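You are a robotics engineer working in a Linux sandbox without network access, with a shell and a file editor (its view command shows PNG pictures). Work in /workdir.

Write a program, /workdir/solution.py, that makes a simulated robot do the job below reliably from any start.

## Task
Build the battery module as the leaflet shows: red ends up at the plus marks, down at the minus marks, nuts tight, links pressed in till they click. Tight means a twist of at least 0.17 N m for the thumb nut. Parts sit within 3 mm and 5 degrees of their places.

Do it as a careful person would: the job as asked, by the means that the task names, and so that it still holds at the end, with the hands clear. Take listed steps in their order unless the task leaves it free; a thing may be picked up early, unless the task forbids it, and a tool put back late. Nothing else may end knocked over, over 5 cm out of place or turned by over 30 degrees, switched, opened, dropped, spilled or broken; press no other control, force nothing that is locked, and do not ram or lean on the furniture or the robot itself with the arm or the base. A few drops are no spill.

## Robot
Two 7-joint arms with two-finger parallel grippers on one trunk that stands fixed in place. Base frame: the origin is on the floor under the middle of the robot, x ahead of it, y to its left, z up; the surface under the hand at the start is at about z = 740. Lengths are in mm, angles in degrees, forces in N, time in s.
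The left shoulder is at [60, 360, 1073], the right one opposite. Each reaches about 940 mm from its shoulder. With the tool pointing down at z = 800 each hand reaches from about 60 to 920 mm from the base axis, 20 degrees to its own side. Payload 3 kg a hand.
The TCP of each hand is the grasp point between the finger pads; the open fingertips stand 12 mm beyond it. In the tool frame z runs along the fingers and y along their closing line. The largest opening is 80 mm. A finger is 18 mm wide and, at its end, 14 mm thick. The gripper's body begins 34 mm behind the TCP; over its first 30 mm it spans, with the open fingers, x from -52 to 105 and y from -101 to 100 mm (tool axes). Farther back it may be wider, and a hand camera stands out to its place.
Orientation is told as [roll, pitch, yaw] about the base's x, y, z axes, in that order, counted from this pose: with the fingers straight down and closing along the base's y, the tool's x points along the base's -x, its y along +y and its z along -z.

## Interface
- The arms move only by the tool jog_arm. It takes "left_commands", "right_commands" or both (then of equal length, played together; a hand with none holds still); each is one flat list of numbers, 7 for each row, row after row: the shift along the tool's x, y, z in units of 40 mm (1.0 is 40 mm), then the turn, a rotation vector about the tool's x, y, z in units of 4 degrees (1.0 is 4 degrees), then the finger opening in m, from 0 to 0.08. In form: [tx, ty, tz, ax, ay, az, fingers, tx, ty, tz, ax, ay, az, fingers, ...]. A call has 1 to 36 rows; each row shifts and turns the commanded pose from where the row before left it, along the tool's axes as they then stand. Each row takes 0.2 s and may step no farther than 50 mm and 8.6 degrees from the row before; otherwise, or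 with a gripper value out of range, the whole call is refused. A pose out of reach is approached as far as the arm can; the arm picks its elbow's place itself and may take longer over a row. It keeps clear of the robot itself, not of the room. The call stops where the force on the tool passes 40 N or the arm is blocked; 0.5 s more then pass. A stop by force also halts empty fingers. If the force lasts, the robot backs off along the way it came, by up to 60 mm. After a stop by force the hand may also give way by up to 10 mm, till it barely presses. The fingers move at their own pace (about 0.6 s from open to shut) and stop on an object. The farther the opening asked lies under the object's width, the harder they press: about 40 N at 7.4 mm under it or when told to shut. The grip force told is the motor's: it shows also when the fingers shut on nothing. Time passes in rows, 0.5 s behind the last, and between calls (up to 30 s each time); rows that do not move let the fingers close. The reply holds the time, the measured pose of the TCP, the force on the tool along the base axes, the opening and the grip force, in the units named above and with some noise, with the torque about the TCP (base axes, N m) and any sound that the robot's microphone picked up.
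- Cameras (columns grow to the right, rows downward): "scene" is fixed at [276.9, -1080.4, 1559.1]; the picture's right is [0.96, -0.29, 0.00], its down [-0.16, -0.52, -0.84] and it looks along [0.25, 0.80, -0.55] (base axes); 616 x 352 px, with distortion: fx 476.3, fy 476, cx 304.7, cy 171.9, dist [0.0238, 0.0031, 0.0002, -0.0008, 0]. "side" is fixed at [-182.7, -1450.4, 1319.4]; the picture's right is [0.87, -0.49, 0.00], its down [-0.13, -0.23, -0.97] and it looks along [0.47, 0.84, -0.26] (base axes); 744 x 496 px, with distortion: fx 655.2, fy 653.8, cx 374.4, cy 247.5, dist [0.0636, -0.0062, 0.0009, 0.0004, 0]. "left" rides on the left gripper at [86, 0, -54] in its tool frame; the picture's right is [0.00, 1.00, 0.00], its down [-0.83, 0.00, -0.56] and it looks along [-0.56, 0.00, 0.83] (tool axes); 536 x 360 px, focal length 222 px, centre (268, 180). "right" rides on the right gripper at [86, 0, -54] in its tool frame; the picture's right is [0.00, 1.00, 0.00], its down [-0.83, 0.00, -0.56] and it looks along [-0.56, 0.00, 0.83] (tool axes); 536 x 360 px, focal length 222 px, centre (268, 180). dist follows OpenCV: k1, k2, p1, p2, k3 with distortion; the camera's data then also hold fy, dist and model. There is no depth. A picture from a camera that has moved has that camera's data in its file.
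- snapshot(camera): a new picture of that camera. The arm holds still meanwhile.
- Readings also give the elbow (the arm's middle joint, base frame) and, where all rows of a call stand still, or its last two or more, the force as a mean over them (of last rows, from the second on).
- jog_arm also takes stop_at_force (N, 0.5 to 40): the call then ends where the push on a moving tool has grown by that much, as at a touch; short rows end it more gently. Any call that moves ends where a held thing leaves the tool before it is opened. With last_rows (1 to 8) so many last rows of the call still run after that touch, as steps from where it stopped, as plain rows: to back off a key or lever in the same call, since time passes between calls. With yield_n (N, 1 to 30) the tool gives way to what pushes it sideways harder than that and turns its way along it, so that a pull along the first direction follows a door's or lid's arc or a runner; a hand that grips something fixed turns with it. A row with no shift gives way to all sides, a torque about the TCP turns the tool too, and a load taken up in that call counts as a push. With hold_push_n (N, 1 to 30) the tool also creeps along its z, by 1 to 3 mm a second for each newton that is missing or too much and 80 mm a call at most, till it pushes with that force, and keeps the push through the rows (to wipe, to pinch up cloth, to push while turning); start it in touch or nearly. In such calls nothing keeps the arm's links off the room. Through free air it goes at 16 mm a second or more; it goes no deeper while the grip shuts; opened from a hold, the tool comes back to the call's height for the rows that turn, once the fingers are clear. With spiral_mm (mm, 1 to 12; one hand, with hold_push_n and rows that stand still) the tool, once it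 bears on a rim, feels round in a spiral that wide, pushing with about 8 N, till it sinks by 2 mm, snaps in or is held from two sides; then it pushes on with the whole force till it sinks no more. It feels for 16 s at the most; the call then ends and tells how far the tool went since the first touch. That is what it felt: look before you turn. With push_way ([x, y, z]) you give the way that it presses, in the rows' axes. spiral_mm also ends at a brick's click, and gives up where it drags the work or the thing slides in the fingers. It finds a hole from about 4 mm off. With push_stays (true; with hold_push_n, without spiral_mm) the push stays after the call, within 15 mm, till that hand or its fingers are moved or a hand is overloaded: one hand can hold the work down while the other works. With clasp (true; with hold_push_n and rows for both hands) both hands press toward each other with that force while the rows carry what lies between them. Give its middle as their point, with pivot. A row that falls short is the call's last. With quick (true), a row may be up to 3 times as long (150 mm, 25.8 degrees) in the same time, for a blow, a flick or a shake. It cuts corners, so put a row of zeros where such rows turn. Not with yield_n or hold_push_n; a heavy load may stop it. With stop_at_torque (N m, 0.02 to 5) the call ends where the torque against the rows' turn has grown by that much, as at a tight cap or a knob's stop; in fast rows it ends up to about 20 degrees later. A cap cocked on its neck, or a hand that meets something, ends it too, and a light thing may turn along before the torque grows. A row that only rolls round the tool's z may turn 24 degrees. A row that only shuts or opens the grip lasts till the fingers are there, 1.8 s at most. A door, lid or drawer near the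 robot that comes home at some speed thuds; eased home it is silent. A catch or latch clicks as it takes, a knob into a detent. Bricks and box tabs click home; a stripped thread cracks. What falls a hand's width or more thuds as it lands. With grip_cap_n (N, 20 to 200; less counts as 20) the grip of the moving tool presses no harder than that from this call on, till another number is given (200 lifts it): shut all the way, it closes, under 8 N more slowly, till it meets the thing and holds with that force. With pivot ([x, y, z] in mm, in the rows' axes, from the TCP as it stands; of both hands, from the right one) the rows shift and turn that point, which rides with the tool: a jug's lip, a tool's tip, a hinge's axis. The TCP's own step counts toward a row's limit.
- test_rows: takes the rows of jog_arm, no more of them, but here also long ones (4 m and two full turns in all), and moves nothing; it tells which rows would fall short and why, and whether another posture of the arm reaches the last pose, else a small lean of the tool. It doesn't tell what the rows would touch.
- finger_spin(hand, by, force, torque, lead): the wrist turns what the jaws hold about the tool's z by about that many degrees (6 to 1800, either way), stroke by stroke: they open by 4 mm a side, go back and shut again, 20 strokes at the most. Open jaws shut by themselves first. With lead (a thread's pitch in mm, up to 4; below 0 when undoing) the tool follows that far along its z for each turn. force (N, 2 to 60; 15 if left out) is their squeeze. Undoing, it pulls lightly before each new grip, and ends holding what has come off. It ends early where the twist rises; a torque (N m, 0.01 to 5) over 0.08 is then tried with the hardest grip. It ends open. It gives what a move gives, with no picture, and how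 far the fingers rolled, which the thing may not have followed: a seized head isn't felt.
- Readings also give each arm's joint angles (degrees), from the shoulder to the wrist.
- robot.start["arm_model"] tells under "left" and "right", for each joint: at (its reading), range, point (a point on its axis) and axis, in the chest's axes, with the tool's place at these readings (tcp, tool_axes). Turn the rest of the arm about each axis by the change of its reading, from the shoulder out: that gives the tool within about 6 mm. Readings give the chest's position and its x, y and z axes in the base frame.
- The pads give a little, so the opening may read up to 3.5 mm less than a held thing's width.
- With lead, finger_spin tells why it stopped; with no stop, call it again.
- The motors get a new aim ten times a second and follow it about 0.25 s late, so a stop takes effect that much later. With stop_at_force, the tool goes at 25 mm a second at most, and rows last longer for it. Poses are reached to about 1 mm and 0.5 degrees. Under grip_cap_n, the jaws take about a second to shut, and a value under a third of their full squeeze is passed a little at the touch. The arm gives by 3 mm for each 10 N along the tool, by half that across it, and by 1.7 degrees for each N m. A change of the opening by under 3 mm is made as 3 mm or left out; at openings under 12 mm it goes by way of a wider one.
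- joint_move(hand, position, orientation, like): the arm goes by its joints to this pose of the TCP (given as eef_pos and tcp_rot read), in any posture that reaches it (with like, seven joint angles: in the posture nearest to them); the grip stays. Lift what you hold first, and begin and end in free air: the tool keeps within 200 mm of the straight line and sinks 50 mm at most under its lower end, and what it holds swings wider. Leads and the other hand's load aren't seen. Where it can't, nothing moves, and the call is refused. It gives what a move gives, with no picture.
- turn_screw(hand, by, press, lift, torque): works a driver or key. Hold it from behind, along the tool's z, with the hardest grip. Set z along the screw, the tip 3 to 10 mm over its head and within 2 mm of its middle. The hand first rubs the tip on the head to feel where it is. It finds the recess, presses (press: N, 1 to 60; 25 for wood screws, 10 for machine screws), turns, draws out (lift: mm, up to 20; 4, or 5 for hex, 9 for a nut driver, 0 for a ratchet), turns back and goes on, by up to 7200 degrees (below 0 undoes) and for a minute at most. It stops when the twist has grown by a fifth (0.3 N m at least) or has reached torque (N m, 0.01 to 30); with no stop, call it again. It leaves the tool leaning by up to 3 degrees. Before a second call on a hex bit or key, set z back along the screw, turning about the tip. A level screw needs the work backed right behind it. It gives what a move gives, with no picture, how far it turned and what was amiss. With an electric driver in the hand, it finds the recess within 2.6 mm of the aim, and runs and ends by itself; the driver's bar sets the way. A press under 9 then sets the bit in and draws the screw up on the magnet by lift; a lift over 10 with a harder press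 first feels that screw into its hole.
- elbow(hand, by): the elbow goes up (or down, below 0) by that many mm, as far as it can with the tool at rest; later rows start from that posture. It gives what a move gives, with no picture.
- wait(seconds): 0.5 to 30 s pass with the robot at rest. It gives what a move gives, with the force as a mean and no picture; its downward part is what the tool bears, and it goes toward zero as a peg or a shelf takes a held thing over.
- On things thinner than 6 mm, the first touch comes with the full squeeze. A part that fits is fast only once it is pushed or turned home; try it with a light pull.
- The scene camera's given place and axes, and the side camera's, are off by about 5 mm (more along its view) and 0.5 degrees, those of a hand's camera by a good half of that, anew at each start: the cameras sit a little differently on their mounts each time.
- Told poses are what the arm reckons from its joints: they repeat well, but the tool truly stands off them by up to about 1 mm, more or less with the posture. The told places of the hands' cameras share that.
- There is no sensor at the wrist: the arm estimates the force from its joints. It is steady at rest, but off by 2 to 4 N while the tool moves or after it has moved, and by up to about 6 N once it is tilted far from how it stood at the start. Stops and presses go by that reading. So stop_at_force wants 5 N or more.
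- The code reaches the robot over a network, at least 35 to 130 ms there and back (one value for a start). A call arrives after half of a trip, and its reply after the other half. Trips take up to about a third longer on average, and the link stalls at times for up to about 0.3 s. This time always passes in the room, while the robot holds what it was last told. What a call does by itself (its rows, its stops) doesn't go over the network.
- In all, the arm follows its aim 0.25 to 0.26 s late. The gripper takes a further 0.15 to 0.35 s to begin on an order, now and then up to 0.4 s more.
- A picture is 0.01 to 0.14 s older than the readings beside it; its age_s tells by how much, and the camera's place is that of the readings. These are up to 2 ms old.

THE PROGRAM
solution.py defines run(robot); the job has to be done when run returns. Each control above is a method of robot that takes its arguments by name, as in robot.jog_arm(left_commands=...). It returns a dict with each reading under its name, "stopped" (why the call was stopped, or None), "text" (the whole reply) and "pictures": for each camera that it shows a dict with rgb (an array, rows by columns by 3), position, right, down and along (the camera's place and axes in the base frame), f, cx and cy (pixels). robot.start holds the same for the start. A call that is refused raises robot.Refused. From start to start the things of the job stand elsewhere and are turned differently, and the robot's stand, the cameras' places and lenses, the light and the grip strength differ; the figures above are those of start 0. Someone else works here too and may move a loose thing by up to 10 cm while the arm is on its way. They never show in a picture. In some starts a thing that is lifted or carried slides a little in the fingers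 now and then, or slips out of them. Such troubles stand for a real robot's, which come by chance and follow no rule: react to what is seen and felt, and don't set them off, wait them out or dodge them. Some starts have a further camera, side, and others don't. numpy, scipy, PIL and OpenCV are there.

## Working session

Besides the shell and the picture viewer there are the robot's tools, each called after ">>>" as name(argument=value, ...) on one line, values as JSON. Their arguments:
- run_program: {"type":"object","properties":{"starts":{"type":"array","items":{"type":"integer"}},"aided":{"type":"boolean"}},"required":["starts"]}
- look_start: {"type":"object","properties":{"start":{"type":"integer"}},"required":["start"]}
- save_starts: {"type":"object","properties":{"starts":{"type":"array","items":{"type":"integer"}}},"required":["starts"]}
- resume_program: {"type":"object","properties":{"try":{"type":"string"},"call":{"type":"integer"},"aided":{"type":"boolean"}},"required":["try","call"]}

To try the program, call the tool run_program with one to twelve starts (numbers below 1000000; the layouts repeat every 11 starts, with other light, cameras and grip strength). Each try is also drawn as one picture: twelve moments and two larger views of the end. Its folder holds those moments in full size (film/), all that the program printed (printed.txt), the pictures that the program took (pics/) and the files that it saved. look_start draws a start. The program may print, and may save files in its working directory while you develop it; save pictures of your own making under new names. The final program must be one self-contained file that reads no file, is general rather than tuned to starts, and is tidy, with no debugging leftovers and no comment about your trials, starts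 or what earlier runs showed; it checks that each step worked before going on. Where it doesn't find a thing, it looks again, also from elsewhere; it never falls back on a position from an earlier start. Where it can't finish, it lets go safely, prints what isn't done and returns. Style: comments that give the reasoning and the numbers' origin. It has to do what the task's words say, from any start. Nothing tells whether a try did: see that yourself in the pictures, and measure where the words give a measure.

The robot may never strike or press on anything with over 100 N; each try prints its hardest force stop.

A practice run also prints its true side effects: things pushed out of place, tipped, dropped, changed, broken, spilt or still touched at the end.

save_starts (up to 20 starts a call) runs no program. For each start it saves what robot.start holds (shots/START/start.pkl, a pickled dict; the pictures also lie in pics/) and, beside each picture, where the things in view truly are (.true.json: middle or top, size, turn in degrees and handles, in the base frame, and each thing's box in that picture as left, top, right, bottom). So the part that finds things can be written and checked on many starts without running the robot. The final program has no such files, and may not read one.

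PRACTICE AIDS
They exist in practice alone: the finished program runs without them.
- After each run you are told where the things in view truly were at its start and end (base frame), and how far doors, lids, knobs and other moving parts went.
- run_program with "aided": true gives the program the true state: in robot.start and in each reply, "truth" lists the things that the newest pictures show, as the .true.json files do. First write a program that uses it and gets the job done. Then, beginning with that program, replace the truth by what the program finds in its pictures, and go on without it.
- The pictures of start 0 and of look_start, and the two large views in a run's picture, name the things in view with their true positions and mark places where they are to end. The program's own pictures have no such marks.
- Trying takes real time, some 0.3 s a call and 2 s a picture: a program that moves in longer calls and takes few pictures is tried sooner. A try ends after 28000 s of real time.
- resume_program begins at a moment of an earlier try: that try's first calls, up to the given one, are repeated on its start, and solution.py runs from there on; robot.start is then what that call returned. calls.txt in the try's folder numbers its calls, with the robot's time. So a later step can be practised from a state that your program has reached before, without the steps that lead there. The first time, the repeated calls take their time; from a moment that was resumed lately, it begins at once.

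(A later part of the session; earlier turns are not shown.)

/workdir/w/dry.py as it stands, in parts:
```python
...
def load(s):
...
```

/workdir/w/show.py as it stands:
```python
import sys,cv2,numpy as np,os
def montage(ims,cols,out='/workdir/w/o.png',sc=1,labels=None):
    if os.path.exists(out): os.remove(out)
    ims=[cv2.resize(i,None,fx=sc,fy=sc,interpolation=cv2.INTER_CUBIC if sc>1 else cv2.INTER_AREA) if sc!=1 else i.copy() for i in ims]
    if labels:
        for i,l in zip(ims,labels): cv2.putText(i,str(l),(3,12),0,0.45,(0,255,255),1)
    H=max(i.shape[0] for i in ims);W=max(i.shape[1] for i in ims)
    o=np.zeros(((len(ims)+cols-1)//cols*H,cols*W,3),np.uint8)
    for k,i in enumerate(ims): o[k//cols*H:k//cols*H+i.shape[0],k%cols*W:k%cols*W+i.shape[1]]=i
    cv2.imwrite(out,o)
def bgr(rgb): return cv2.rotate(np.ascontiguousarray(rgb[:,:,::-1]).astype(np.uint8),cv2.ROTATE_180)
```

```bash
cd /workdir; for s in 0 1 2 3 6 7; do echo "== $s"; awk '/load#.*link/ {l=$0} /fit_in link/ {print l; print substr($0,1,70)} /spiral link/ {print substr($0,1,60)} /pushed/ {print} /check#.*link/ {print} /TROUBLE/ {print} /move .* link .*SEAT/ {m=$0} /fit_in link/ {print m}' runs/017_start$s/log.txt; done | cut -c1-170
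```

```text
== 0
 388.1 TROUBLE no top frame can be taken
 900.8   load#51 link share 0.67 shift(tool) [-0.27  0.17 -0.41] turn [0.02 2.81 0.14]
 905.8   fit_in link 1-2 left 1.0 [0.2  0.25] 
 891.6   move right link pick [ 579.3 -119.3  761.3] lean 0 yaw 60 open 29.2 -> SEAT [720.5 -48.2 846. ] lean 0 yaw 90
 907.2   pushed 14 left 0.69 False
 908.6   pushed 21 left 0.49 False
 910.0   pushed 28 left -0.40 True
 915.0   check#52 link q 0.80 [720.6 -48.4 838. ] tilt 0.3 yaw 90.2 moved [ 0.1 -0.2  1.8]
 953.4   load#56 link share 0.70 shift(tool) [ 0.16  0.12 -2.33] turn [ 0.01 -5.11  0.04]
 957.9   fit_in link 3-4 left 4.7 [-0.11  1.27] 
 942.8   move right link pick [ 581.3 -198.4  761.3] lean 0 yaw -0 open 29.2 -> SEAT [ 720.5 -100.2  846. ] lean 0 yaw 90
 964.0   spiral link 3-4 left 4.5 [-0.31  1.07] right joints
 964.0 TROUBLE the way in is not found
1013.1   load#65 link share 0.64 shift(tool) [ 0.57  0.21 -2.76] turn [-0.01 -6.51  0.07]
1017.9   fit_in link 3-4 left 5.2 [-0.11  1.45] 
1003.9   move right link pick [580.6 -80.3 761.3] lean 0 yaw 121 open 29.2 -> SEAT [ 720.5 -100.2  846. ] lean 0 yaw 90
1024.1   spiral link 3-4 left 5.1 [0.19 1.45] right joints a
1024.1 TROUBLE the way in is not found
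1077.6   load#74 link share 0.67 shift(tool) [ 0.15  0.12 -2.61] turn [-0.01 -6.01  0.05]
1083.2   fit_in link 3-4 left 4.7 [-0.01  1.58] 
1067.6   move right link pick [579.3 -80.7 761.3] lean 0 yaw 30 open 29.2 -> SEAT [ 720.5 -100.2  846. ] lean 0 yaw 90
1100.2   spiral link 3-4 left 4.1 [-0.21  1.28] right joints
1100.2 TROUBLE the way in is not found
1155.3   load#83 link share 0.66 shift(tool) [ 0.31  0.26 -2.71] turn [-0.01 -7.2   0.06]
1159.9   fit_in link 3-4 left 5.5 [-0.05  2.22] 
1145.0   move right link pick [580.1 -80.  761.3] lean 0 yaw 30 open 29.2 -> SEAT [ 720.5 -100.2  846. ] lean 0 yaw 90
1167.3   spiral link 3-4 left 5.2 [-0.15  1.72] right joints
1167.3 TROUBLE the way in is not found
1219.6   load#92 link share 0.66 shift(tool) [ 0.16  0.2  -2.55] turn [ 0.01 -6.06  0.07]
1224.5   fit_in link 3-4 left 4.7 [0.5 1.8] 
1209.1   move right link pick [582.1 -80.  761.3] lean 0 yaw 30 open 29.2 -> SEAT [ 720.5 -100.2  846. ] lean 0 yaw 90
1229.8   spiral link 3-4 left 4.8 [0.7 1.8] right joints all
1229.8 TROUBLE the way in is not found
1276.4   load#101 link share 0.67 shift(tool) [ 0.12  0.26 -2.39] turn [-0.06 -6.56  0.11]
1281.0   fit_in link 3-4 left 7.1 [0.16 1.69] 
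1266.2   move right link pick [580.4 -79.2 761.3] lean 0 yaw 29 open 29.2 -> SEAT [ 720.5 -100.2  846. ] lean 0 yaw 90
1287.0   spiral link 3-4 left 4.6 [-0.04  1.79] right joints
1287.0 TROUBLE the way in is not found
== 1
 283.5 TROUBLE no top frame can be taken
 776.1   load#45 link share 0.58 shift(tool) [ 0.34  0.17 -0.18] turn [-0.07 -0.1   0.12]
 780.9   fit_in link 1-2 left 0.9 [0.44 1.33] 
 766.5   move right link pick [ 663.5 -169.5  763.5] lean 18 yaw 119 open 29.2 -> SEAT [670.1 101.6 848.2] lean 18 yaw 90
 782.2   pushed 14 left 0.50 False
 783.5   pushed 21 left -0.30 True
 790.3   check#46 link q 0.82 [670.9 101.8 836.8] tilt 2.9 yaw 89.3 moved [0.8 0.2 0.6]
 834.9 TROUBLE the link slipped out of the fingers
 915.9   load#61 link share 0.66 shift(tool) [ 0.06  0.19 -1.62] turn [-0.   -5.8   0.09]
 920.3   fit_in link 3-4 left 5.6 [0.43 1.49] 
 907.3   move right link pick [538.5 -39.9 761.7] lean 3 yaw 121 open 29.2 -> SEAT [670.1  49.6 846.5] lean 3 yaw 90
 927.0   spiral link 3-4 left 5.3 [0.33 1.19] right joints a
 927.0 TROUBLE the way in is not found
 975.2   load#70 link share 0.62 shift(tool) [ 0.    0.01 -0.27] turn [0.01 2.03 0.01]
 979.9   fit_in link 3-4 left 0.8 [-0.   -1.14] 
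 966.1   move left link pick [540.1 -39.8 762.2] lean 6 yaw -90 open 29.2 -> SEAT [670.1  49.6 846.9] lean 6 yaw -90
 981.3   pushed 14 left 0.60 False
 982.6   pushed 21 left -0.50 True
 987.2   check#71 link q 0.89 [670.4  50.2 836.3] tilt 0.1 yaw 89.8 moved [0.3 0.6 0.1]
1029.4   load#75 link share 0.59 shift(tool) [ 0.81  0.25 -3.06] turn [-0.03 -6.53  0.13]
1034.0   fit_in link 5-6 left 5.7 [-0.15  1.19] 
1020.6   move right link pick [498.4  40.5 761.3] lean 0 yaw 121 open 29.2 -> SEAT [670.1  -2.4 846. ] lean 0 yaw 90
1051.1   spiral link 5-6 left 5.0 [-0.15  0.99] right joints
1051.1 TROUBLE the way in is not found
1101.7   load#84 link share 0.62 shift(tool) [-0.35  0.12  1.12] turn [ 0.09 -0.87  0.03]
1106.2   fit_in link 5-6 left 3.8 [ 0.38 -0.73] 
1090.9   move left link pick [542.    0.5 761.3] lean 0 yaw -0 open 29.2 -> SEAT [670.1  -2.4 846. ] lean 0 yaw -90
1117.5   spiral link 5-6 left 1.3 [ 0.58 -1.03] left joints 
1118.8   pushed 14 left 1.00 False
1120.2   pushed 21 left -0.20 True
1125.4   check#85 link q 0.83 [670.2  -2.4 835.7] tilt 0.9 yaw 89.7 moved [ 0.   0.  -0.5]
== 2
 281.8 TROUBLE no top frame can be taken
 854.1   load#49 link share 0.60 shift(tool) [ 1.32 -0.07  1.38] turn [-0.01  1.75 -0.06]
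 858.8   fit_in link 1-2 left 3.3 [-0.09 -1.07] 
 844.9   move left link pick [579.6  38.8 761.3] lean 0 yaw -90 open 29.2 -> SEAT [719.9 101.8 846. ] lean 0 yaw -90
 864.2   spiral link 1-2 left 3.3 [ 0.41 -1.47] left joints 
 864.2 TROUBLE the way in is not found
 914.3   load#58 link share 0.58 shift(tool) [-0.88 -0.03  0.29] turn [ 0.02  1.47 -0.03]
 919.2   fit_in link 1-2 left 3.4 [ 0.21 -0.79] 
 902.8   move left link pick [579.7 119.3 761.3] lean 0 yaw 30 open 29.2 -> SEAT [719.9 101.8 846. ] lean 0 yaw -90
 924.1   spiral link 1-2 left 1.1 [-0.59 -0.19] left joints 
 925.5   pushed 14 left 0.30 False
 926.9   pushed 21 left -0.40 True
 932.5   check#59 link q 0.86 [720.1 101.6 836.7] tilt 0.7 yaw 90.3 moved [ 0.3 -0.2  0.5]
1014.7   load#65 link share 0.57 shift(tool) [-1.2   0.13  0.54] turn [ 0.11 -0.75  0.1 ]
1019.8   fit_in link 3-4 left -0.5 [-0.07 -0.55] 
1005.2   move left link pick [579.1  -1.5 761.3] lean 0 yaw -90 open 29.2 -> SEAT [719.8  49.8 846. ] lean 0 yaw -90
1025.3   check#66 link q 0.90 [720.2  50.  836.3] tilt 0.1 yaw 89.7 moved [0.3 0.2 0.1]
1066.4   load#70 link share 0.80 shift(tool) [-0.79 -0.08 -1.16] turn [ 0.04 -5.42 -0.05]
1071.4   fit_in link 5-6 left 3.2 [0.26 1.95] 
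1056.6   move right link pick [ 659.4 -159.8  761.3] lean 0 yaw 120 open 29.2 -> SEAT [719.8  -2.2 846. ] lean 0 yaw 90
1077.0   spiral link 5-6 left 3.0 [0.56 1.95] right joints a
1077.0 TROUBLE the way in is not found
1130.0   load#79 link share 0.66 shift(tool) [-0.71  0.14 -1.48] turn [-0.01 -4.26  0.08]
1135.5   fit_in link 5-6 left 3.3 [0.34 1.49] 
1118.4   move right link pick [579.3   0.3 761.3] lean 0 yaw -30 open 29.2 -> SEAT [719.8  -2.2 846. ] lean 0 yaw 90
1141.5   spiral link 5-6 left 3.2 [0.84 1.49] right joints a
1141.5 TROUBLE the way in is not found
1192.7   load#88 link share 0.66 shift(tool) [-0.38  0.27 -1.63] turn [ 0.   -5.56  0.11]
1197.8   fit_in link 5-6 left 2.3 [0.42 1.78] 
1181.8   move right link pick [579.6   1.3 761.3] lean 0 yaw 0 open 29.2 -> SEAT [719.8  -2.2 846. ] lean 0 yaw 90
1199.2   pushed 14 left 2.04 False
1200.7   pushed 21 left 1.74 False
1202.1   pushed 28 left 1.64 False
1202.1 TROUBLE jog_arm is refused: 34 is not a number from 1 to 30
1255.7   load#97 link share 0.68 shift(tool) [ 1.07 -0.01 -1.3 ] turn [ 0.01 -7.47 -0.01]
1260.8   fit_in link 5-6 left 6.1 [0.29 0.61] 
1244.3   move right link pick [579.7  -0.3 761.3] lean 0 yaw -30 open 29.2 -> SEAT [719.8  -2.2 846. ] lean 0 yaw 90
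1278.0   spiral link 5-6 left 5.2 [0.09 0.11] right joints a
1278.0 TROUBLE the way in is not found
1328.8   load#106 link share 0.58 shift(tool) [-0.65  0.08  0.54] turn [-0.09  0.98  0.04]
1333.9   fit_in link 5-6 left 1.2 [ 0.26 -0.6 ] 
1318.4   move left link pick [581.7  -1.2 761.7] lean 3 yaw -29 open 29.2 -> SEAT [719.8  -2.2 846.5] lean 3 yaw -90
1335.4   pushed 14 left 0.69 False
1336.8   pushed 21 left -0.21 True
1342.2   check#107 link q 0.87 [720.3  -2.1 836.6] tilt 0.1 yaw 89.5 moved [0.5 0.2 0.4]
== 3
 831.4   load#43 link share 0.51 shift(tool) [ 1.93  0.25 -3.67] turn [-0.02  2.87  0.19]
 836.0   fit_in link 1-2 left 7.4 [0.32 0.1 ] 
 822.0   move left link pick [617.8   2.  763.7] lean 21 yaw -90 open 29.2 -> SEAT [771.2  52.  848.4] lean 21 yaw -90
 842.1   spiral link 1-2 left 4.1 [-1.68  0.7 ] left joints 
 842.1 TROUBLE the way in is not found
 891.9   load#52 link share 0.52 shift(tool) [ 3.27 -0.01 -3.66] turn [ 0.01  2.72 -0.04]
 896.5   fit_in link 1-2 left 7.6 [-0.01 -0.29] 
 882.5   move left link pick [620.7  38.8 763.7] lean 21 yaw -60 open 29.2 -> SEAT [771.2  52.  848.4] lean 21 yaw -90
 901.0   spiral link 1-2 left 2.8 [-1.41  2.51] left joints 
 902.5   pushed 14 left 1.91 False
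 904.0   pushed 21 left 1.82 False
 905.4   pushed 28 left 0.82 True
 910.4   check#53 link q 0.88 [769.8  52.4 835.1] tilt 0.7 yaw 89.7 moved [-1.4  0.4 -1.1]
 981.3   load#59 link share 0.52 shift(tool) [-1.32  0.32 -0.53] turn [ 0.07 -1.42  0.34]
 986.1   fit_in link 3-4 left 5.7 [0.08 0.07] 
 972.1   move left link pick [619.1   1.5 762.6] lean 9 yaw -90 open 29.2 -> SEAT [771.2   0.  847.3] lean 9 yaw -90
 992.3   spiral link 3-4 left 1.0 [-1.22 -2.93] left joints 
 993.8   pushed 14 left 0.69 False
 995.1   pushed 21 left -0.61 True
1000.1   check#60 link q 0.90 [770.4   0.2 837.6] tilt 0.1 yaw 89.8 moved [-0.8  0.2  1.4]
1070.2 TROUBLE the right arm did not get through: it fell short
1125.2   load#75 link share 0.38 shift(tool) [ 1.92  0.06 -2.96] turn [0.04 0.9  0.18]
1130.0   fit_in link 5-6 left 5.4 [0.88 0.03] 
1114.7   move right link pick [617.7 -39.7 763.7] lean 21 yaw 29 open 29.2 -> SEAT [771.2 -52.  848.4] lean 21 yaw 90
1135.3   spiral link 5-6 left 0.9 [0.18 2.43] right joints a
1136.7   pushed 14 left 0.58 False
1138.1   pushed 21 left -0.32 True
1143.3   check#76 link q 0.85 [771.  -52.3 836.2] tilt 1.7 yaw 89.8 moved [-0.2 -0.3  0. ]
== 6
 810.2 TROUBLE no sure grasp is found for the link
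 850.1 TROUBLE no sure grasp is found for the link
 907.4   load#64 link share 0.54 shift(tool) [ 1.03 -0.08 -0.95] turn [ 0.06  3.79 -0.05]
 912.2   fit_in link 1-2 left 0.9 [0.43 1.2 ] 
 898.7   move right link pick [ 540.2 -118.5  761.3] lean 0 yaw 61 open 29.2 -> SEAT [669.8 -47.5 846. ] lean 0 yaw 90
 913.5   pushed 14 left 0.60 False
 914.9   pushed 21 left -0.30 True
 920.2   check#65 link q 0.82 [671.  -46.5 835.6] tilt 1.9 yaw 90.5 moved [ 1.2  1.  -0.6]
 981.2   load#71 link share 0.65 shift(tool) [-2.22 -0.04 -0.83] turn [ 0.07 -2.99 -0.03]
 985.5   fit_in link 3-4 left 9.4 [ 0.14 -0.14] 
 971.5   move right link pick [ 662.8 -320.3  761.3] lean 0 yaw 31 open 29.2 -> SEAT [670.  -99.5 846. ] lean 0 yaw 90
 990.2   spiral link 3-4 left 4.5 [0.54 3.66] right joints a
 990.2 TROUBLE the way in is not found
1040.4   load#80 link share 0.54 shift(tool) [-0.19  0.07 -1.96] turn [-0.   -1.28 -0.09]
1044.9   fit_in link 3-4 left 0.3 [0.21 0.6 ] 
1031.3   move right link pick [540.4 -83.1 761.3] lean 0 yaw 91 open 29.2 -> SEAT [670.  -99.5 846. ] lean 0 yaw 90
1046.2   pushed 14 left -1.20 True
1050.9   check#81 link q 0.82 [670.7 -99.8 838.6] tilt 0.3 yaw 90.2 moved [ 0.7 -0.3  2.4]
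1066.0 TROUBLE the link slipped out of the fingers
1103.4   load#90 link share 0.55 shift(tool) [-0.15  0.08 -1.96] turn [ 0.09 -1.45 -0.11]
1108.2   fit_in link 5-6 left 2.9 [0.1  1.02] 
1094.3   move right link pick [ 498.3 -201.   761.3] lean 0 yaw 123 open 29.2 -> SEAT [ 670.2 -151.5  846. ] lean 0 yaw 90
1109.6   pushed 14 left 1.36 True
1114.4   check#91 link q 0.81 [ 670.9 -151.7  839.2] tilt 0.5 yaw 90.5 moved [ 0.7 -0.2  3. ]
== 7
 422.8 TROUBLE no top frame can be taken
 473.5 TROUBLE no top frame can be taken
 524.3 TROUBLE no top frame can be taken
 574.0 TROUBLE no top frame can be taken
1088.1 TROUBLE the right arm did not get through: it fell short
1092.5 TROUBLE the right arm did not get through: it fell short
1096.7 TROUBLE the right arm did not get through: it fell short
1146.4   load#73 link share 0.63 shift(tool) [ 0.04 -0.15 -1.59] turn [ 0.   -0.95 -0.07]
1151.2   fit_in link 1-2 left 3.5 [0.35 0.29] 
1137.0   move right link pick [539.9 -80.  761.3] lean 0 yaw 89 open 29.2 -> SEAT [669.7 -47.3 846. ] lean 0 yaw 90
1153.6   spiral link 1-2 left -0.0 [0.15 0.09] right joints 
1158.6   check#74 link q 0.84 [670.7 -47.1 836.1] tilt 1.4 yaw 89.7 moved [ 1.1  0.2 -0.1]
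1213.6   load#80 link share 0.66 shift(tool) [ 0.75 -0.19 -2.61] turn [-0.09 -6.62  0.02]
1219.1   fit_in link 3-4 left 4.8 [0.34 1.86] 
1203.7   move right link pick [ 541.  -198.5  761.3] lean 0 yaw 30 open 29.2 -> SEAT [669.7 -99.3 846. ] lean 0 yaw 90
1225.1   spiral link 3-4 left 4.3 [0.74 1.66] right joints a
1225.1 TROUBLE the way in is not found
1271.5   load#89 link share 0.74 shift(tool) [ 0.5  -0.14 -2.68] turn [ 0.02 -6.18 -0.1 ]
1277.0   fit_in link 3-4 left 4.8 [0.58 1.24] 
1261.3   move right link pick [542.5 -79.5 761.3] lean 0 yaw 29 open 29.2 -> SEAT [669.7 -99.3 846. ] lean 0 yaw 90
1294.3   spiral link 3-4 left 3.7 [0.08 1.04] right joints a
1294.3 TROUBLE the way in is not found
1348.1   load#98 link share 0.59 shift(tool) [-0.14 -0.23 -1.94] turn [-0.   -3.32 -0.21]
1353.0   fit_in link 3-4 left 3.1 [0.37 0.9 ] 
1337.8   move right link pick [541.9 -79.4 761.3] lean 0 yaw 30 open 29.2 -> SEAT [669.7 -99.3 846. ] lean 0 yaw 90
1359.7   spiral link 3-4 left 3.0 [-0.03  0.8 ] right joints
1361.1   pushed 14 left 2.05 False
1362.5   pushed 21 left 1.45 True
1367.5   check#99 link q 0.89 [670.7 -99.  835.9] tilt 2.0 yaw 90.5 moved [ 1.1  0.3 -0.3]
1402.5   load#103 link share 0.72 shift(tool) [-0.77 -0.12 -2.3 ] turn [-0.03 -4.87 -0.13]
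1407.3   fit_in link 5-6 left 4.3 [0.26 1.14] 
1391.6   move right link pick [ 499.1 -281.1  761.3] lean 0 yaw 150 open 29.2 -> SEAT [ 669.7 -151.3  846. ] lean 0 yaw 90
1418.0   spiral link 5-6 left 3.4 [0.36 1.34] right joints a
1418.0 TROUBLE the way in is not found
1468.4   load#112 link share 0.65 shift(tool) [ 0.58 -0.12 -2.61] turn [-0.05 -5.42 -0.01]
1473.2   fit_in link 5-6 left 4.8 [0.46 0.86] 
1457.2   move right link pick [ 541.7 -160.7  761.3] lean 0 yaw 0 open 29.2 -> SEAT [ 669.7 -151.3  846. ] lean 0 yaw 90
1481.4   spiral link 5-6 left 4.6 [0.36 0.76] right joints a
1481.4 TROUBLE the way in is not found
1536.4   load#121 link share 0.60 shift(tool) [-0.51 -0.19 -1.61] turn [-0.03 -1.43 -0.12]
1541.5   fit_in link 5-6 left 0.8 [0.03 0.24] 
1526.7   move right link pick [ 540.8 -160.2  761.8] lean 3 yaw 120 open 29.2 -> SEAT [ 669.7 -151.3  846.5] lean 3 yaw 90
1542.9   pushed 14 left 0.50 False
1544.3   pushed 21 left -0.60 True
1549.4   check#122 link q 0.87 [ 670.6 -150.9  835.6] tilt 0.8 yaw 89.6 moved [ 1.   0.4 -0.6]
```

```bash
cd /workdir; cat w/m.py; cat w/p4.py | head -80; cat w/dry.py; cat w/res.py
```

```text
import sys,glob; sys.path.insert(0,'/workdir/w')
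from show import *
# m.py run cols crop(x0,y0,x1,y1 or -) scale n1 n2 ...
run,cols,crop,sc=sys.argv[1:5]; ims=[];lab=[]
for n in sys.argv[5:]:
    r=run
    if ':' in n: r,n=n.split(':')
    f=glob.glob(f'/workdir/runs/{r}/v{int(n):03d}_*.jpg')[0]; im=cv2.imread(f)
    if im.shape[1]<600: im=cv2.resize(im,None,fx=2,fy=2)
    if crop!='-': x0,y0,x1,y1=map(int,crop.split(',')); im=im[y0:y1,x0:x1]
    ims.append(im); lab.append(f.split('/')[-1][:-4])
montage(ims,int(cols),sc=float(sc),labels=lab)
exec(open('/workdir/w/p2.py').read().split('out=[]')[0])
L=[]
DBG=lambda *a:L.append(a)
def perceive(s,use=None):
    arms,V=views_of(s)
    t=time.time()
    for a in arms.values(): a.mount=mount_from_pads([v for v in V if v.arm is a][:2])
    for v in V: v.cover([])
    far=[v for v in V if v.tag!='holder' and not (v.tag=='survey' and v.told[0,3]<500 and abs(v.told[1,3])<100)]
    holder,=find(holder_shape(),far)
    pl=plus_marks(far,holder); holder.shape=holder_shape(np.where(pl,'red','white'))
    for v in V: v.cover([])
    Hs=[calibrate(a,[v for v in V if v.arm is a],holder) for a in arms.values()]
    print('start',s,'holder',holder.place,[h[:3,3] for h in Hs],pl.astype(int),round(time.time()-t,1))
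    holder.pose=pose([*np.mean([h[:2,3] for h in Hs],0),TABLE],Hs[0][:3,:3])
    for a,h in zip(arms.values(),Hs): a.bias=holder.place-h[:3,3]
    for v in V: v.cover([holder])
    things=[holder]
    for sh,n in ((LEAFLET,1),(FRAME,1),(RACK,2),(CELL,6),(LINK,3),(NUT,2)):
        t=time.time(); L.clear(); f=find(sh,far,n); things+=f
        T=[x for x in truth(s) if sh.name.split()[-1] in x['name'].split()[-1]]
        txt=''
        for th in f:
            if T and sh is not LEAFLET:
                x=min(T,key=lambda x:np.linalg.norm(x['centre']-th.place)); yaw=np.degrees(np.arctan2(th.pose[1,0],th.pose[0,0]))
                txt+=f" [{np.linalg.norm(x['centre']-th.place):.1f} t{angle(th.pose[:3,2],EZ)-x['tilt']:.0f}"+(f" y{(yaw-x['yaw']+180)%360-180:.0f}]" if sh in(LINK,FRAME) else ']')
            else: txt+=f" {th.place.round()} {np.degrees(np.arctan2(th.pose[1,0],th.pose[0,0])):.0f}"
        print('  ',sh.name,len(f),'/',n,round(time.time()-t,1),'s',txt,' q',[f"{l[1]}{'' if l[3] else 'F'}" for l in L])
    return V,things
if __name__=='__main__':
  for s in map(int,sys.argv[1:]):
    V,things=perceive(s)
  montage([draw(v,things,1) for v in V if v.tag!='holder'],4)
import sys,time,pickle
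sys.path.insert(0,'/workdir/w'); from rec import truth
exec(''.join(open('/workdir/src/'+f).read() for f in ('a_head.py','b_shapes.py','c_vision.py','d_arm.py','e_plan.py','f_job.py')))
np.set_printoptions(precision=1,suppress=True,linewidth=170)
log=print if len(sys.argv)<3 else lambda *a:0
class R:
    Refused=ValueError
    start={k:v for h,s in(('left',1),('right',-1)) for k,v in {h+'_eef_pos':[400,430*s,1050],h+'_tcp_rot':[0,0,0],h+'_gripper_width':80,h+'_joint angles':[0]*7,'text':''}.items()}
    def test_rows(s,**k): return {'text':'every row is in reach'}
SH={s.name:s for s in (CELL,FRAME,NUT,LINK,RACK,LEAFLET,holder_shape())}
def load(s):
    job=Job(R())
    T=[Thing(SH[n],p) for n,p in pickle.load(open(f'/workdir/w/things{s}.pkl','rb'))]
    job.holder=T[0]; job.scenery=[t for t in T if t.shape in(LEAFLET,RACK)]; job.loose=[t for t in T if t.shape in PARTS]
    for t in job.loose:
        if t.shape is NUT: t.pose=pose([*t.place[:2],748.3])
        if t.shape is LINK:
            x=min([x for x in truth(s) if 'link' in x['name']],key=lambda x:np.linalg.norm(x['centre']-t.place))
            if abs(x['tilt']-angle(t.pose[:3,2],EZ))>20: t.pose=pose([*x['centre'][:2],747.6],turn(x['yaw']*EZ)@turn(93*EX))
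    job.park=lambda but=None:0
    job.list_goals(np.array([0,1,0,1,0,1],bool))
    return job
def dry(job,verbose=True):
    for goal in list(job.goals):
        job.goals=job.goals[job.goals.index(goal):]
        for _ in range(7):
            t=time.time()
            try: part,move=job.choose(goal); seat=move.seats
            except Trouble as e: print('   !!',goal.name,e); break
            t1=time.time()-t
            a=move.arm; place=move.target@move.grasp
            for o in job.arms:
                if o is not a: o.aim=o.home
            try:
                w1=route(a,raised(move.pick,45),move.opening,job.cloud()); a.aim=move.pick; a.part,a.grasp=part,move.grasp
                w2=route(a,raised(place,40),move.width,job.cloud(part))
            except Trouble as e: print('   !! route'); w1=w2=[place]
            a.aim=raised(place,45); a.part=None
            f=lambda T:'%s l%.0f%s y%.0f'%(T[:3,3].round(),angle(T[:3,2],-EZ),'v' if T[2,0]<-0.01 else '^' if T[2,0]>0.01 else '',a.wrist_angles(T)[1])
            if verbose: print(f'{goal.name[-10:]:10s}',a.side[0],f(move.pick),'o%.0f'%(move.opening-move.width),'->','SEAT' if seat else ('tab' if move.width else 'DRAG')+' '+part.shape.name,f(place),'z%.0f/%d'%(max(p[2,3] for p in w2),len(w2)),'%.1f+%.1fs'%(t1,time.time()-t-t1))
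            part.pose=move.target
            if seat: job.loose.remove(part); job.built.append(part); break
if __name__=='__main__':
  for s in map(int,sys.argv[1:]):
    print('== start',s); dry(load(s))
# res.py run call [tail.py]  -> builds solution.py for resume
import sys,pickle,base64,os,subprocess
run,call=sys.argv[1],int(sys.argv[2])
d=f'/workdir/runs/{run}/'
if os.path.exists(d+'states.pkl'):
    S=pickle.load(open(d+'states.pkl','rb')); st=S[call]
else: st=pickle.load(open(d+'state.pkl','rb'))
t=f'\nRESUME=({call},{base64.b64encode(pickle.dumps(st))!r})\nLIMIT={call}+700\n'+(open(sys.argv[3]).read() if len(sys.argv)>3 else '')
open('/workdir/w/tail.py','w').write(t)
subprocess.run(['/workdir/w/build.sh','dev','/workdir/w/tail.py'])
```

```bash
cd /workdir; python3 w/m.py 017_start0 4 376,120,696,420 1.4 51 56 017_start1:45 017_start1:75 017_start2:49 017_start2:65 017_start3:43 017_start3:59 017_start3:75 017_start6:71 017_start6:80 017_start7:73
```

```text
(no output)
```

View /workdir/w/o.png

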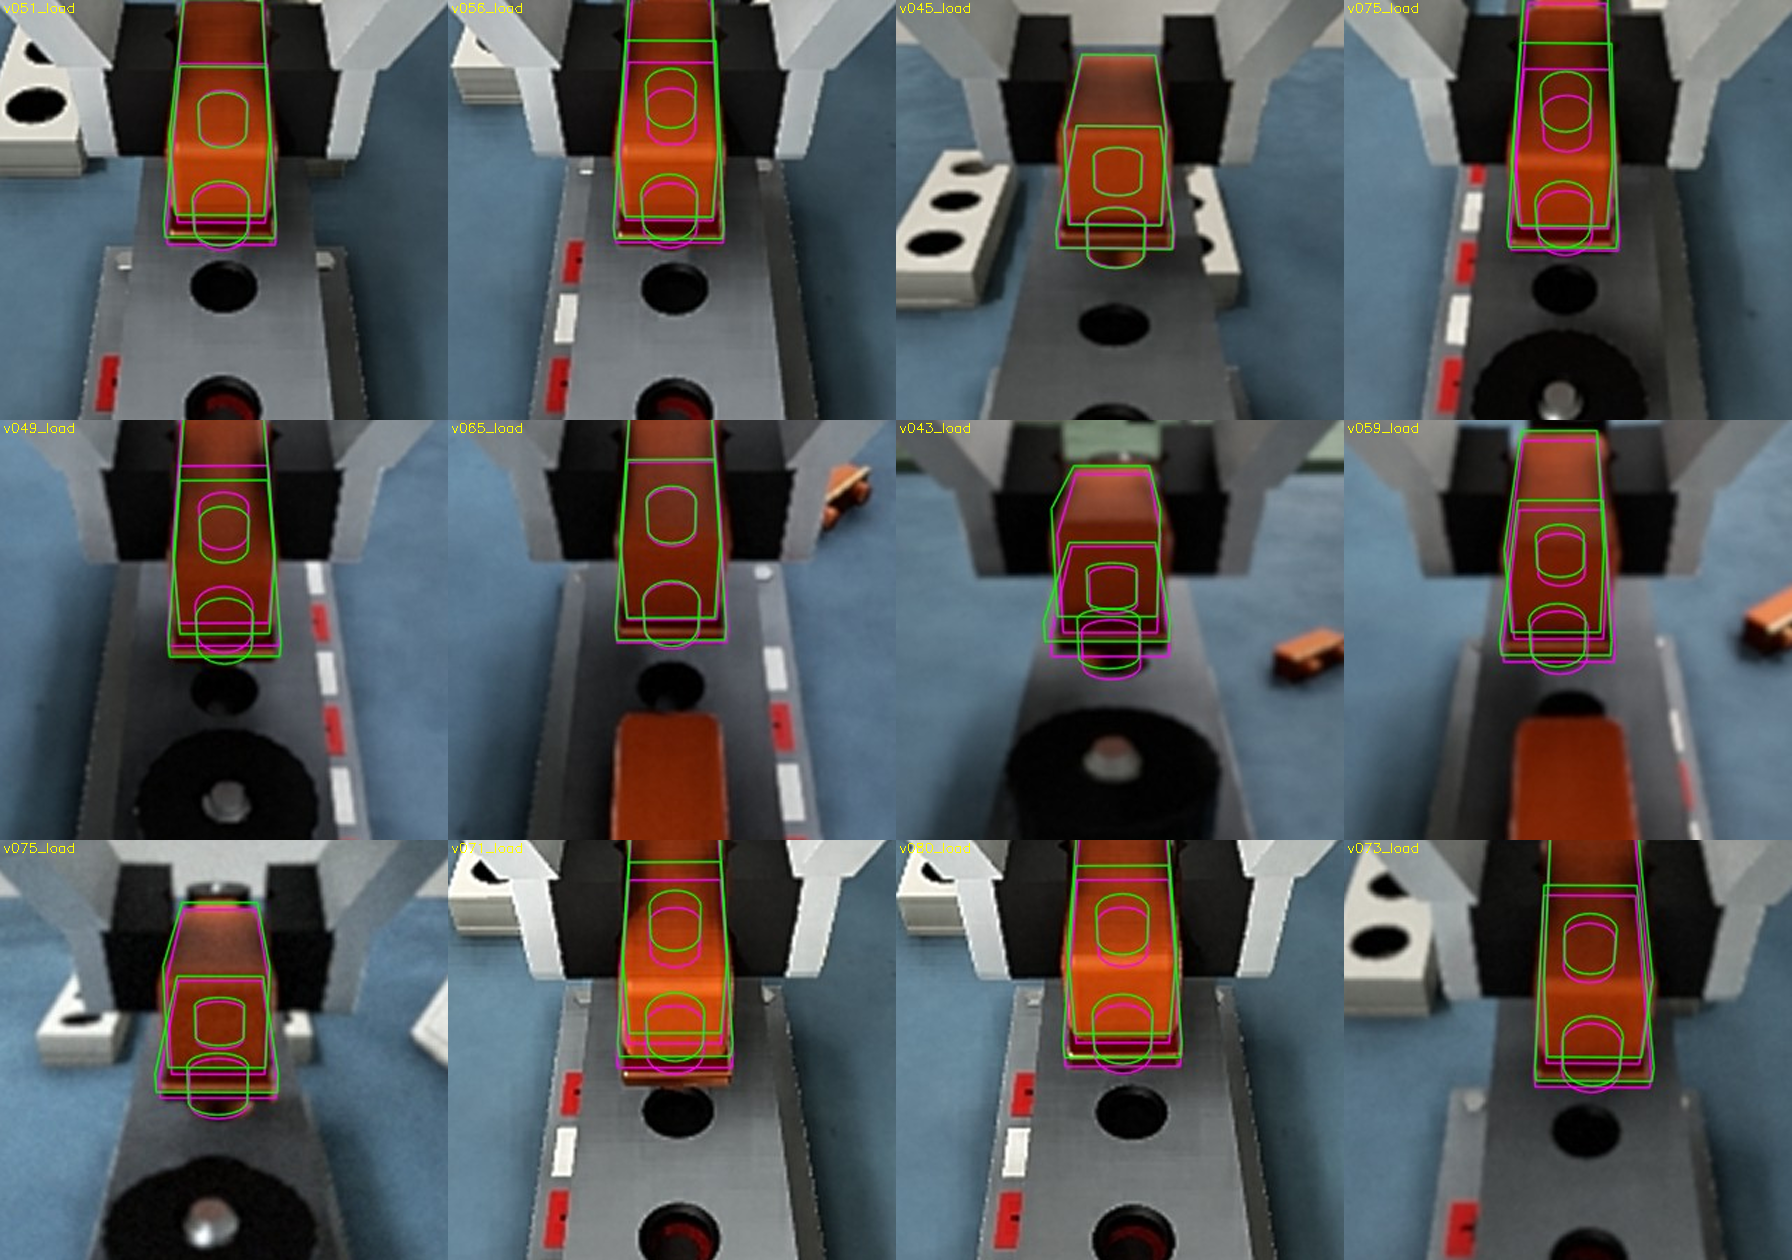

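```bash
cd /workdir; python3 -c "
import pickle,numpy as np
np.set_printoptions(precision=3,suppress=True)
s=pickle.load(open('shots/0/start.pkl','rb'))
for side in ('left','right'):
    m=s['arm_model'][side]
    print(side,type(m)); print(m)
"; grep -n -B14 -A3 "1070.2 TROUBLE" runs/017_start3/log.txt | cut -c1-260; grep -n -B14 -A3 "1088.1 TROUBLE" runs/017_start7/log.txt | cut -c1-260;  grep -n -B14 -A8 "223.9 TROUBLE" runs/017_start9/log.txt | cut -c1-260
```

```text
left <class 'dict'>
{'at': [10.74, -17.78, 7.88, 138.74, 2.82, 58.91, 16.81], 'range': [[-164.0, 164.0], [-99.0, 99.0], [-164.0, 164.0], [6.0, 174.0], [-164.0, 164.0], [-33.0, 179.0], [-209.0, 119.0]], 'point': [[60.0, 360.0, 0.0], [60.0, 360.0, 0.0], [-34.8, 378.0, 300.9], [39.5, 352.4, 325.9], [393.9, 241.2, 198.2], [393.9, 241.2, 198.2], [478.2, 215.7, 91.2]], 'axis': [[0.0, 0.0, -1.0], [0.1863, 0.9825, 0.0], [0.3, -0.0569, -0.9522], [0.3128, 0.9489, 0.0419], [-0.8199, 0.2475, 0.5163], [0.2888, 0.9574, -0.0003], [0.0, 0.0003, 1.0]], 'slides': [False, False, False, False, False, False, False], 'tcp': [478.2, 215.7, -8.8], 'tool_axes': [[-1.0, -0.0004, 0.0], [-0.0004, 1.0, -0.0003], [0.0, -0.0003, -1.0]]}
right <class 'dict'>
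{'at': [6.99, -15.87, 9.62, 136.79, 3.08, 58.91, 14.66], 'range': [[-164.0, 164.0], [-99.0, 99.0], [-164.0, 164.0], [6.0, 174.0], [-164.0, 164.0], [-33.0, 179.0], [-209.0, 119.0]], 'point': [[60.0, -360.0, 0.0], [60.0, -360.0, 0.0], [-25.8, -370.5, 304.0], [50.2, -347.3, 326.2], [408.4, -249.0, 198.4], [408.4, -249.0, 198.4], [493.5, -226.7, 91.4]], 'axis': [[0.0, 0.0, 1.0], [-0.1216, 0.9926, 0.0], [-0.2715, -0.0333, 0.9619], [-0.2795, 0.9591, -0.0457], [0.8284, 0.2168, -0.5164], [-0.253, 0.9675, 0.0003], [-0.0001, 0.0003, -1.0]], 'slides': [False, False, False, False, False, False, False], 'tcp': [493.5, -226.7, -8.6], 'tool_axes': [[-1.0, 0.0001, 0.0001], [0.0001, 1.0, 0.0003], [-0.0001, 0.0003, -1.0]]}
596-1058.2     go r [ 618.7 -118.4  763.8] [ -0. -21.  89.] miss [ 0.4  0.5  0.1  0.2 -0.1 -0.2] w 29.2 F [-1.  2. -1.] {'stop_at_force': 10}  
597-1059.6     go r [ 618.3 -118.8  763.9] [ -0. -21.  89.] miss [-0.2 -0.2  0.1  0.1 -0.   0. ] w 14.4 F [-1.  1. -1.]   
598-1062.6     go r [770.7 -52.4 867.7] [ -0. -21.  90.] miss [-0.5 -0.4 -0.9 -0.2 -0.1 -0.2] w 14.1 F [-1.  1. -1.]   
599-1062.6   load#66 link share 0.56 shift(tool) [-1.84 -0.06  1.89] turn [ 0.04 -8.54 -0.01]
600-1064.0     go r [771.4 -52.  866.2] [  0. -13.  90.] miss [ 0.2  0.3  0.3 -0.1 -0.   0.3] w 14.1 F [-1.  1. -1.]   
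601-1065.0     go r [771.8 -52.1 864. ] [  0. -13.  90.] miss [ 0.6  0.2  2.1  0.  -0.   0.3] w 14.1 F [-2.  1.  4.]   
602-1066.0     MISS right joints allow a turn about the tool's z of: [200.0, -160.0] | hardest press of base, trunk or arm so far: 43 N | stops so far: 1 [-10.0, 66.3, 51.1, 68.2, -39.5, 58.9, -53.3]
603-1066.0     go r [771.6 -52.3 863.9] [ -0. -13.  90.] miss [ 0.4  0.   5.   0.3 -0.3 -0.3] w 14.1 F [-2.  1. 10.]   
604-1067.6     MISS right joints allow a turn about the tool's z of: [200.0, -160.0] | hardest press of base, trunk or arm so far: 43 N | stops so far: 1 [-10.0, 66.4, 51.1, 68.2, -39.5, 58.9, -53.3]
605-1067.6     go r [771.6 -52.2 863.9] [ -0. -13.  90.] miss [ 0.4  0.1  5.   0.3 -0.3 -0.3] w 14.1 F [-2.  1. 10.]   
606-1068.6     MISS right joints allow a turn about the tool's z of: [200.0, -160.0] | hardest press of base, trunk or arm so far: 43 N | stops so far: 1 [-10.0, 66.4, 51.1, 68.2, -39.5, 58.9, -53.3]
607-1068.6     go r [771.6 -52.2 863.9] [ -0. -13.  90.] miss [ 0.4  0.1  5.   0.3 -0.3 -0.3] w 14.1 F [-2.  1. 10.]   
608-1070.2     MISS right joints allow a turn about the tool's z of: [200.0, -160.0] | hardest press of base, trunk or arm so far: 43 N | stops so far: 1 [-10.0, 66.4, 51.1, 68.2, -39.5, 58.9, -53.3]
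609-1070.2     go r [771.6 -52.2 863.9] [ -0. -13.  90.] miss [ 0.4  0.1  5.   0.3 -0.3 -0.3] w 14.1 F [-2.  1. 10.]   
610:1070.2 TROUBLE the right arm did not get through: it fell short
611-1071.0     go r [771.  -52.8 887.1] [  0. -13.  90.] miss [-0.2 -0.5 -1.8  0.  -0.  -0.2] w 14.1 F [-0.  2. -2.]   
612-1074.7     go r [619.2 -39.8 805.5] [  0. -12.  30.] miss [-0.5  0.3  0.3 -0.   0.4  0.1] w 14.1 F [-2.  1. -1.]   
613-1074.7   load#67 link share 0.43 shift(tool) [0.71 0.02 1.32] turn [-0.05  3.3   0.09]
557-1070.4 MARK call 333
558-1074.3     go r [534.7 -89.2 820.2] [ -0. -33.  60.] miss [ 0.   1.   0.2 -0.3  0.1  0. ] w 35.8 F [-0. -2. -0.]   
559-1076.5     go r [534.9 -89.7 802.5] [ -0. -33.  60.] miss [ 0.2  0.5  0.3  0.1 -0.2  0.1] w 55.7 F [-0. -0. -0.]   
560-1076.5   close#64 link q 0.91 [541.4 -79.7 747.6] tilt 93.0 yaw -31.5 moved [0.7 0.2 0. ]
561-1076.5   move right link pick [535.2 -89.9 757.2] lean 33 yaw 59 open 55.4 -> table [530.3 -80.  763.4] lean 57 yaw 180
562-1078.9     go r [535.7 -90.3 802.3] [ -0. -33.  59.] miss [ 0.5 -0.4  0.1  0.1 -0.2  0.1] w 55.7 F [-1. -1. -0.]   
563-1080.5     go r [535.  -90.3 777. ] [ -0. -33.  59.] miss [-0.2 -0.4 -0.2  0.1 -0.2  0.2] w 55.7 F [-0. -1.  0.] {'stop_at_force': 10}  
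564-1081.9     go r [534.9 -89.9 757.2] [  0. -33.  58.] miss [-0.3 -0.  -0.  -0.3  0.2 -0.3] w 55.7 F [ 0. -1. -0.] {'stop_at_force': 10}  
565-1083.8     go r [534.8 -89.9 757.1] [  0. -33.  58.] miss [-0.2 -0.  -0.1 -0.2  0.1 -0.1] w 39.0 F [ 1. -1. -1.]   
566-1086.5     TEXT jog_arm right hand out of reach, approached as far as the arm can: row 10 (row 10: joint 6 at its end (1 is at the shoulder); short by 1.0 mm and 5.0 degrees) | right joints allow a turn about the tool's z of: [210.0, -140.0]
567-1086.5     MISS right hand out of reach, approached as far as the arm can: row 10 (row 10: joint 6 at its end (1 is at the shoulder); short by 1.0 mm and 5.0 degrees) | right joints allow a turn about the tool's z of: [210.0, -140.0] [37.5, 33.7, -6.5, 142
568-1086.5     go r [534.1 -85.2 802.6] [-37.  -5. 110.] miss [  3.6  -5.2  -1.   64.8  30.1 -44.4] w 39.0 F [-0. -1. -2.]   
569-1088.1     MISS right joints allow a turn about the tool's z of: [210.0, -140.0] [37.4, 33.7, -6.4, 142.4, 0.8, -32.9, -75.4]
570-1088.1     go r [533.9 -85.2 802.3] [-37.  -5. 110.] miss [  3.4  -5.2  -1.3  64.8  30.1 -44.4] w 39.0 F [-0. -1. -2.]   
571:1088.1 TROUBLE the right arm did not get through: it fell short
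572-1088.9     go r [533.8 -85.5 832.1] [-37.  -5. 110.] miss [-0.1 -0.3 -0.2  0.   0.  -0. ] w 39.0 F [-1. -1. -2.]   
573-1090.9     TEXT jog_arm right hand out of reach, approached as far as the arm can: row 3 (row 3: joint 6 at its end (1 is at the shoulder); short by 3.0 mm and 5.0 degrees) | right joints allow a turn about the tool's z of: [220.0, -140.0]
574-1090.9     MISS right hand out of reach, approached as far as the arm can: row 3 (row 3: joint 6 at its end (1 is at the shoulder); short by 3.0 mm and 5.0 degrees) | right joints allow a turn about the tool's z of: [220.0, -140.0] [62.8, 34.5, -29.9, 144.
141- 208.8     go r [ 767.  -110.8  799.9] [  0.  -6. -30.] miss [ 0.1  0.5 -0.  -0.  -0.1  0.2] w 37.8 F [1. 1. 0.]   
142- 210.4     go r [ 766.3 -111.5  775.2] [  0.  -6. -30.] miss [-0.6 -0.2  0.3 -0.  -0.1  0.2] w 37.8 F [1. 1. 2.] {'stop_at_force': 10}  
143- 211.9     go r [ 766.8 -111.5  755.3] [  0.  -6. -30.] miss [-0.1 -0.2  0.4 -0.  -0.1  0.2] w 37.8 F [-1.  0.  2.] {'stop_at_force': 10}  
144- 213.3     go r [ 766.8 -111.5  755.3] [  0.  -6. -30.] miss [-0.1 -0.1  0.2  0.   0.  -0.4] w 22.1 F [-1. -0.  2.]   
145- 219.0     go r [501.5  14.1 796.1] [ 0. -6. 90.] miss [ 1.   1.2  0.8  0.3  0.1 -0.2] w 22.1 F [-0. -0.  1.]   
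146- 219.0   load#23 link share 0.67 shift(tool) [ 1.07 -0.17 -0.8 ] turn [ 0.33  0.46 -0.32]
147- 220.1     MISS right joints allow a turn about the tool's z of: [210.0, -200.0] [4.7, 41.2, 31.7, 119.5, -37.8, 25.4, -26.2]
148- 220.1     go r [502.   13.6 768.3] [-0. -6. 90.] miss [ 1.5  0.7  5.  -0.1 -0.3 -0.2] w 22.1 F [-2. -6. 16.]   
149- 221.6     MISS right joints allow a turn about the tool's z of: [210.0, -200.0] [4.6, 41.2, 31.7, 119.5, -37.7, 25.4, -26.3]
150- 221.6     go r [502.   13.7 768.3] [-0. -6. 90.] miss [ 1.5  0.8  5.  -0.1 -0.2 -0.2] w 22.1 F [ 0. -4. 12.]   
151- 222.4     MISS right joints allow a turn about the tool's z of: [210.0, -200.0] [4.6, 41.2, 31.7, 119.5, -37.7, 25.4, -26.3]
152- 222.4     go r [502.   13.7 768.3] [-0. -6. 90.] miss [ 1.5  0.8  5.  -0.1 -0.2 -0.2] w 22.1 F [ 0. -4. 12.]   
153- 223.9     MISS right joints allow a turn about the tool's z of: [210.0, -200.0] [4.6, 41.2, 31.7, 119.5, -37.7, 25.4, -26.3]
154- 223.9     go r [501.9  13.8 768.3] [-0. -6. 90.] miss [ 1.4  0.9  5.  -0.1 -0.2 -0.2] w 22.1 F [ 0. -4. 12.]   
155: 223.9 TROUBLE the right arm did not get through: it fell short
156- 224.7     go r [500.1  12.9 792.8] [ 0. -6. 90.] miss [-0.4 -0.  -0.5 -0.3  0.  -0.2] w 22.1 F [-1. -1. -1.]   
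157- 228.5     go r [511.9   6.8 796. ] [-0. -6. 30.] miss [ 0.5  0.8  0.7 -0.2 -0.   0.3] w 22.1 F [-1.  1.  1.]   
158- 228.5   load#24 link share 0.77 shift(tool) [ 0.21 -0.24 -1.78] turn [ 0.01  0.6  -0.24]
159- 229.4     MISS right joints allow a turn about the tool's z of: [150.0, -260.0] [21.1, 36.3, 15.3, 120.9, -28.2, 19.6, 29.7]
160- 229.4     go r [513.1   7.6 767.9] [ 0. -6. 30.] miss [ 1.7  1.6  4.6  0.3 -0.1 -0.3] w 22.1 F [ 0. -0.  8.]   
161- 230.9     MISS right joints allow a turn about the tool's z of: [150.0, -260.0] [21.1, 36.3, 15.3, 120.9, -28.2, 19.6, 29.7]
162- 230.9     go r [513.    7.6 768. ] [ 0. -6. 30.] miss [ 1.6  1.6  4.7  0.3 -0.1 -0.3] w 22.1 F [1. 0. 8.]   
163- 231.6     MISS right joints allow a turn about the tool's z of: [150.0, -260.0] [21.1, 36.3, 15.3, 120.9, -28.2, 19.6, 29.7]
```

```bash
cd /workdir; grep -h "test_rows" runs/017_start*/log.txt | cut -c1-330 | head -60; grep -c "test_rows" runs/017_start*/log.txt; grep -H -m1 "hardest press" runs/017_start*/log.txt | cut -c1-250
```

```text
 790.3    test_rows right hand would fall short: row 12 (row 12: joint 5 at its end (1 is at the shoulder); short by 48.0 mm and 2.0 degrees; no clear posture reaches the last pose from here; it does with the tool turned by [7.0, 4.0, 13.0] degrees about the base axes)
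 878.8    test_rows right hand would fall short: row 10 (row 10: joint 5 at its end (1 is at the shoulder); short by 42.0 mm and 2.0 degrees; no clear posture reaches the last pose from here; it does with the tool turned by [7.0, 4.0, 13.0] degrees about the base axes)
 884.6    test_rows right hand would fall short: row 12 (row 12: joint 5 at its end (1 is at the shoulder); short by 49.0 mm and 1.0 degrees; no clear posture reaches the last pose from here; it does with the tool turned by [7.0, 4.0, 13.0] degrees about the base axes)
 799.7    test_rows right hand would fall short: row 5, 6, 7 (row 5: joint 6 at its end (1 is at the shoulder); short by 29.0 mm and 24.0 degrees; another posture of the arm reaches the last pose)
 799.7    test_rows right hand would fall short: row 3, 4, 5, 6, 7, 8 (row 3: joint 6 at its end (1 is at the shoulder); short by 1.0 mm and 26.0 degrees; another posture of the arm reaches the last pose)
 806.8    test_rows right hand would fall short: row 5, 6, 7 (row 5: joint 6 at its end (1 is at the shoulder); short by 34.0 mm and 27.0 degrees; another posture of the arm reaches the last pose)
 806.8    test_rows right hand would fall short: row 3, 4, 5, 6, 7, 8 (row 3: joint 6 at its end (1 is at the shoulder); short by 0.0 mm and 29.0 degrees; another posture of the arm reaches the last pose)
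 839.1    test_rows right hand would fall short: row 5, 6, 7 (row 5: joint 6 at its end (1 is at the shoulder); short by 30.0 mm and 24.0 degrees; another posture of the arm reaches the last pose)
 839.1    test_rows right hand would fall short: row 3, 4, 5, 6, 7, 8 (row 3: joint 6 at its end (1 is at the shoulder); short by 1.0 mm and 21.0 degrees; another posture of the arm reaches the last pose)
 846.4    test_rows right hand would fall short: row 5, 6, 7 (row 5: joint 6 at its end (1 is at the shoulder); short by 34.0 mm and 27.0 degrees; another posture of the arm reaches the last pose)
 846.4    test_rows right hand would fall short: row 3, 4, 5, 6, 7, 8, 9, 10 (row 3: joint 6 at its end (1 is at the shoulder); short by 1.0 mm and 26.0 degrees; another posture of the arm reaches the last pose)
1387.4    test_rows right hand would fall short: row 3, 5, 6, 7, 8 (row 3: joint 5, 6 at its end (1 is at the shoulder); short by 3.0 mm and 13.0 degrees; another posture of the arm reaches the last pose)
1387.4    test_rows right hand would fall short: row 2, 3, 4, 5, 6, 7, 8, 9 (row 2: joint 6, 7 at its end (1 is at the shoulder); short by 3.0 mm and 6.0 degrees; another posture of the arm reaches the last pose)
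 106.9    test_rows right hand would fall short: row 9 (row 9: joint 1, 5 at its end (1 is at the shoulder); short by 13.0 mm and 0.0 degrees; another posture of the arm reaches the last pose)
runs/017_start0/log.txt:0
runs/017_start1/log.txt:3
runs/017_start10/log.txt:0
runs/017_start2/log.txt:0
runs/017_start3/log.txt:0
runs/017_start4/log.txt:0
runs/017_start5/log.txt:0
runs/017_start6/log.txt:8
runs/017_start7/log.txt:2
runs/017_start8/log.txt:1
runs/017_start9/log.txt:0
runs/017_start3/log.txt: 842.1     TEXT jog_arm left joints allow a turn about the tool's z of: [150.0, -220.0] | the left tool went since the first touch: [-1.9, 0.9, -3.5] | hardest press of base, trunk or arm so far: 43 N | stops so far: 1 | stopp
```

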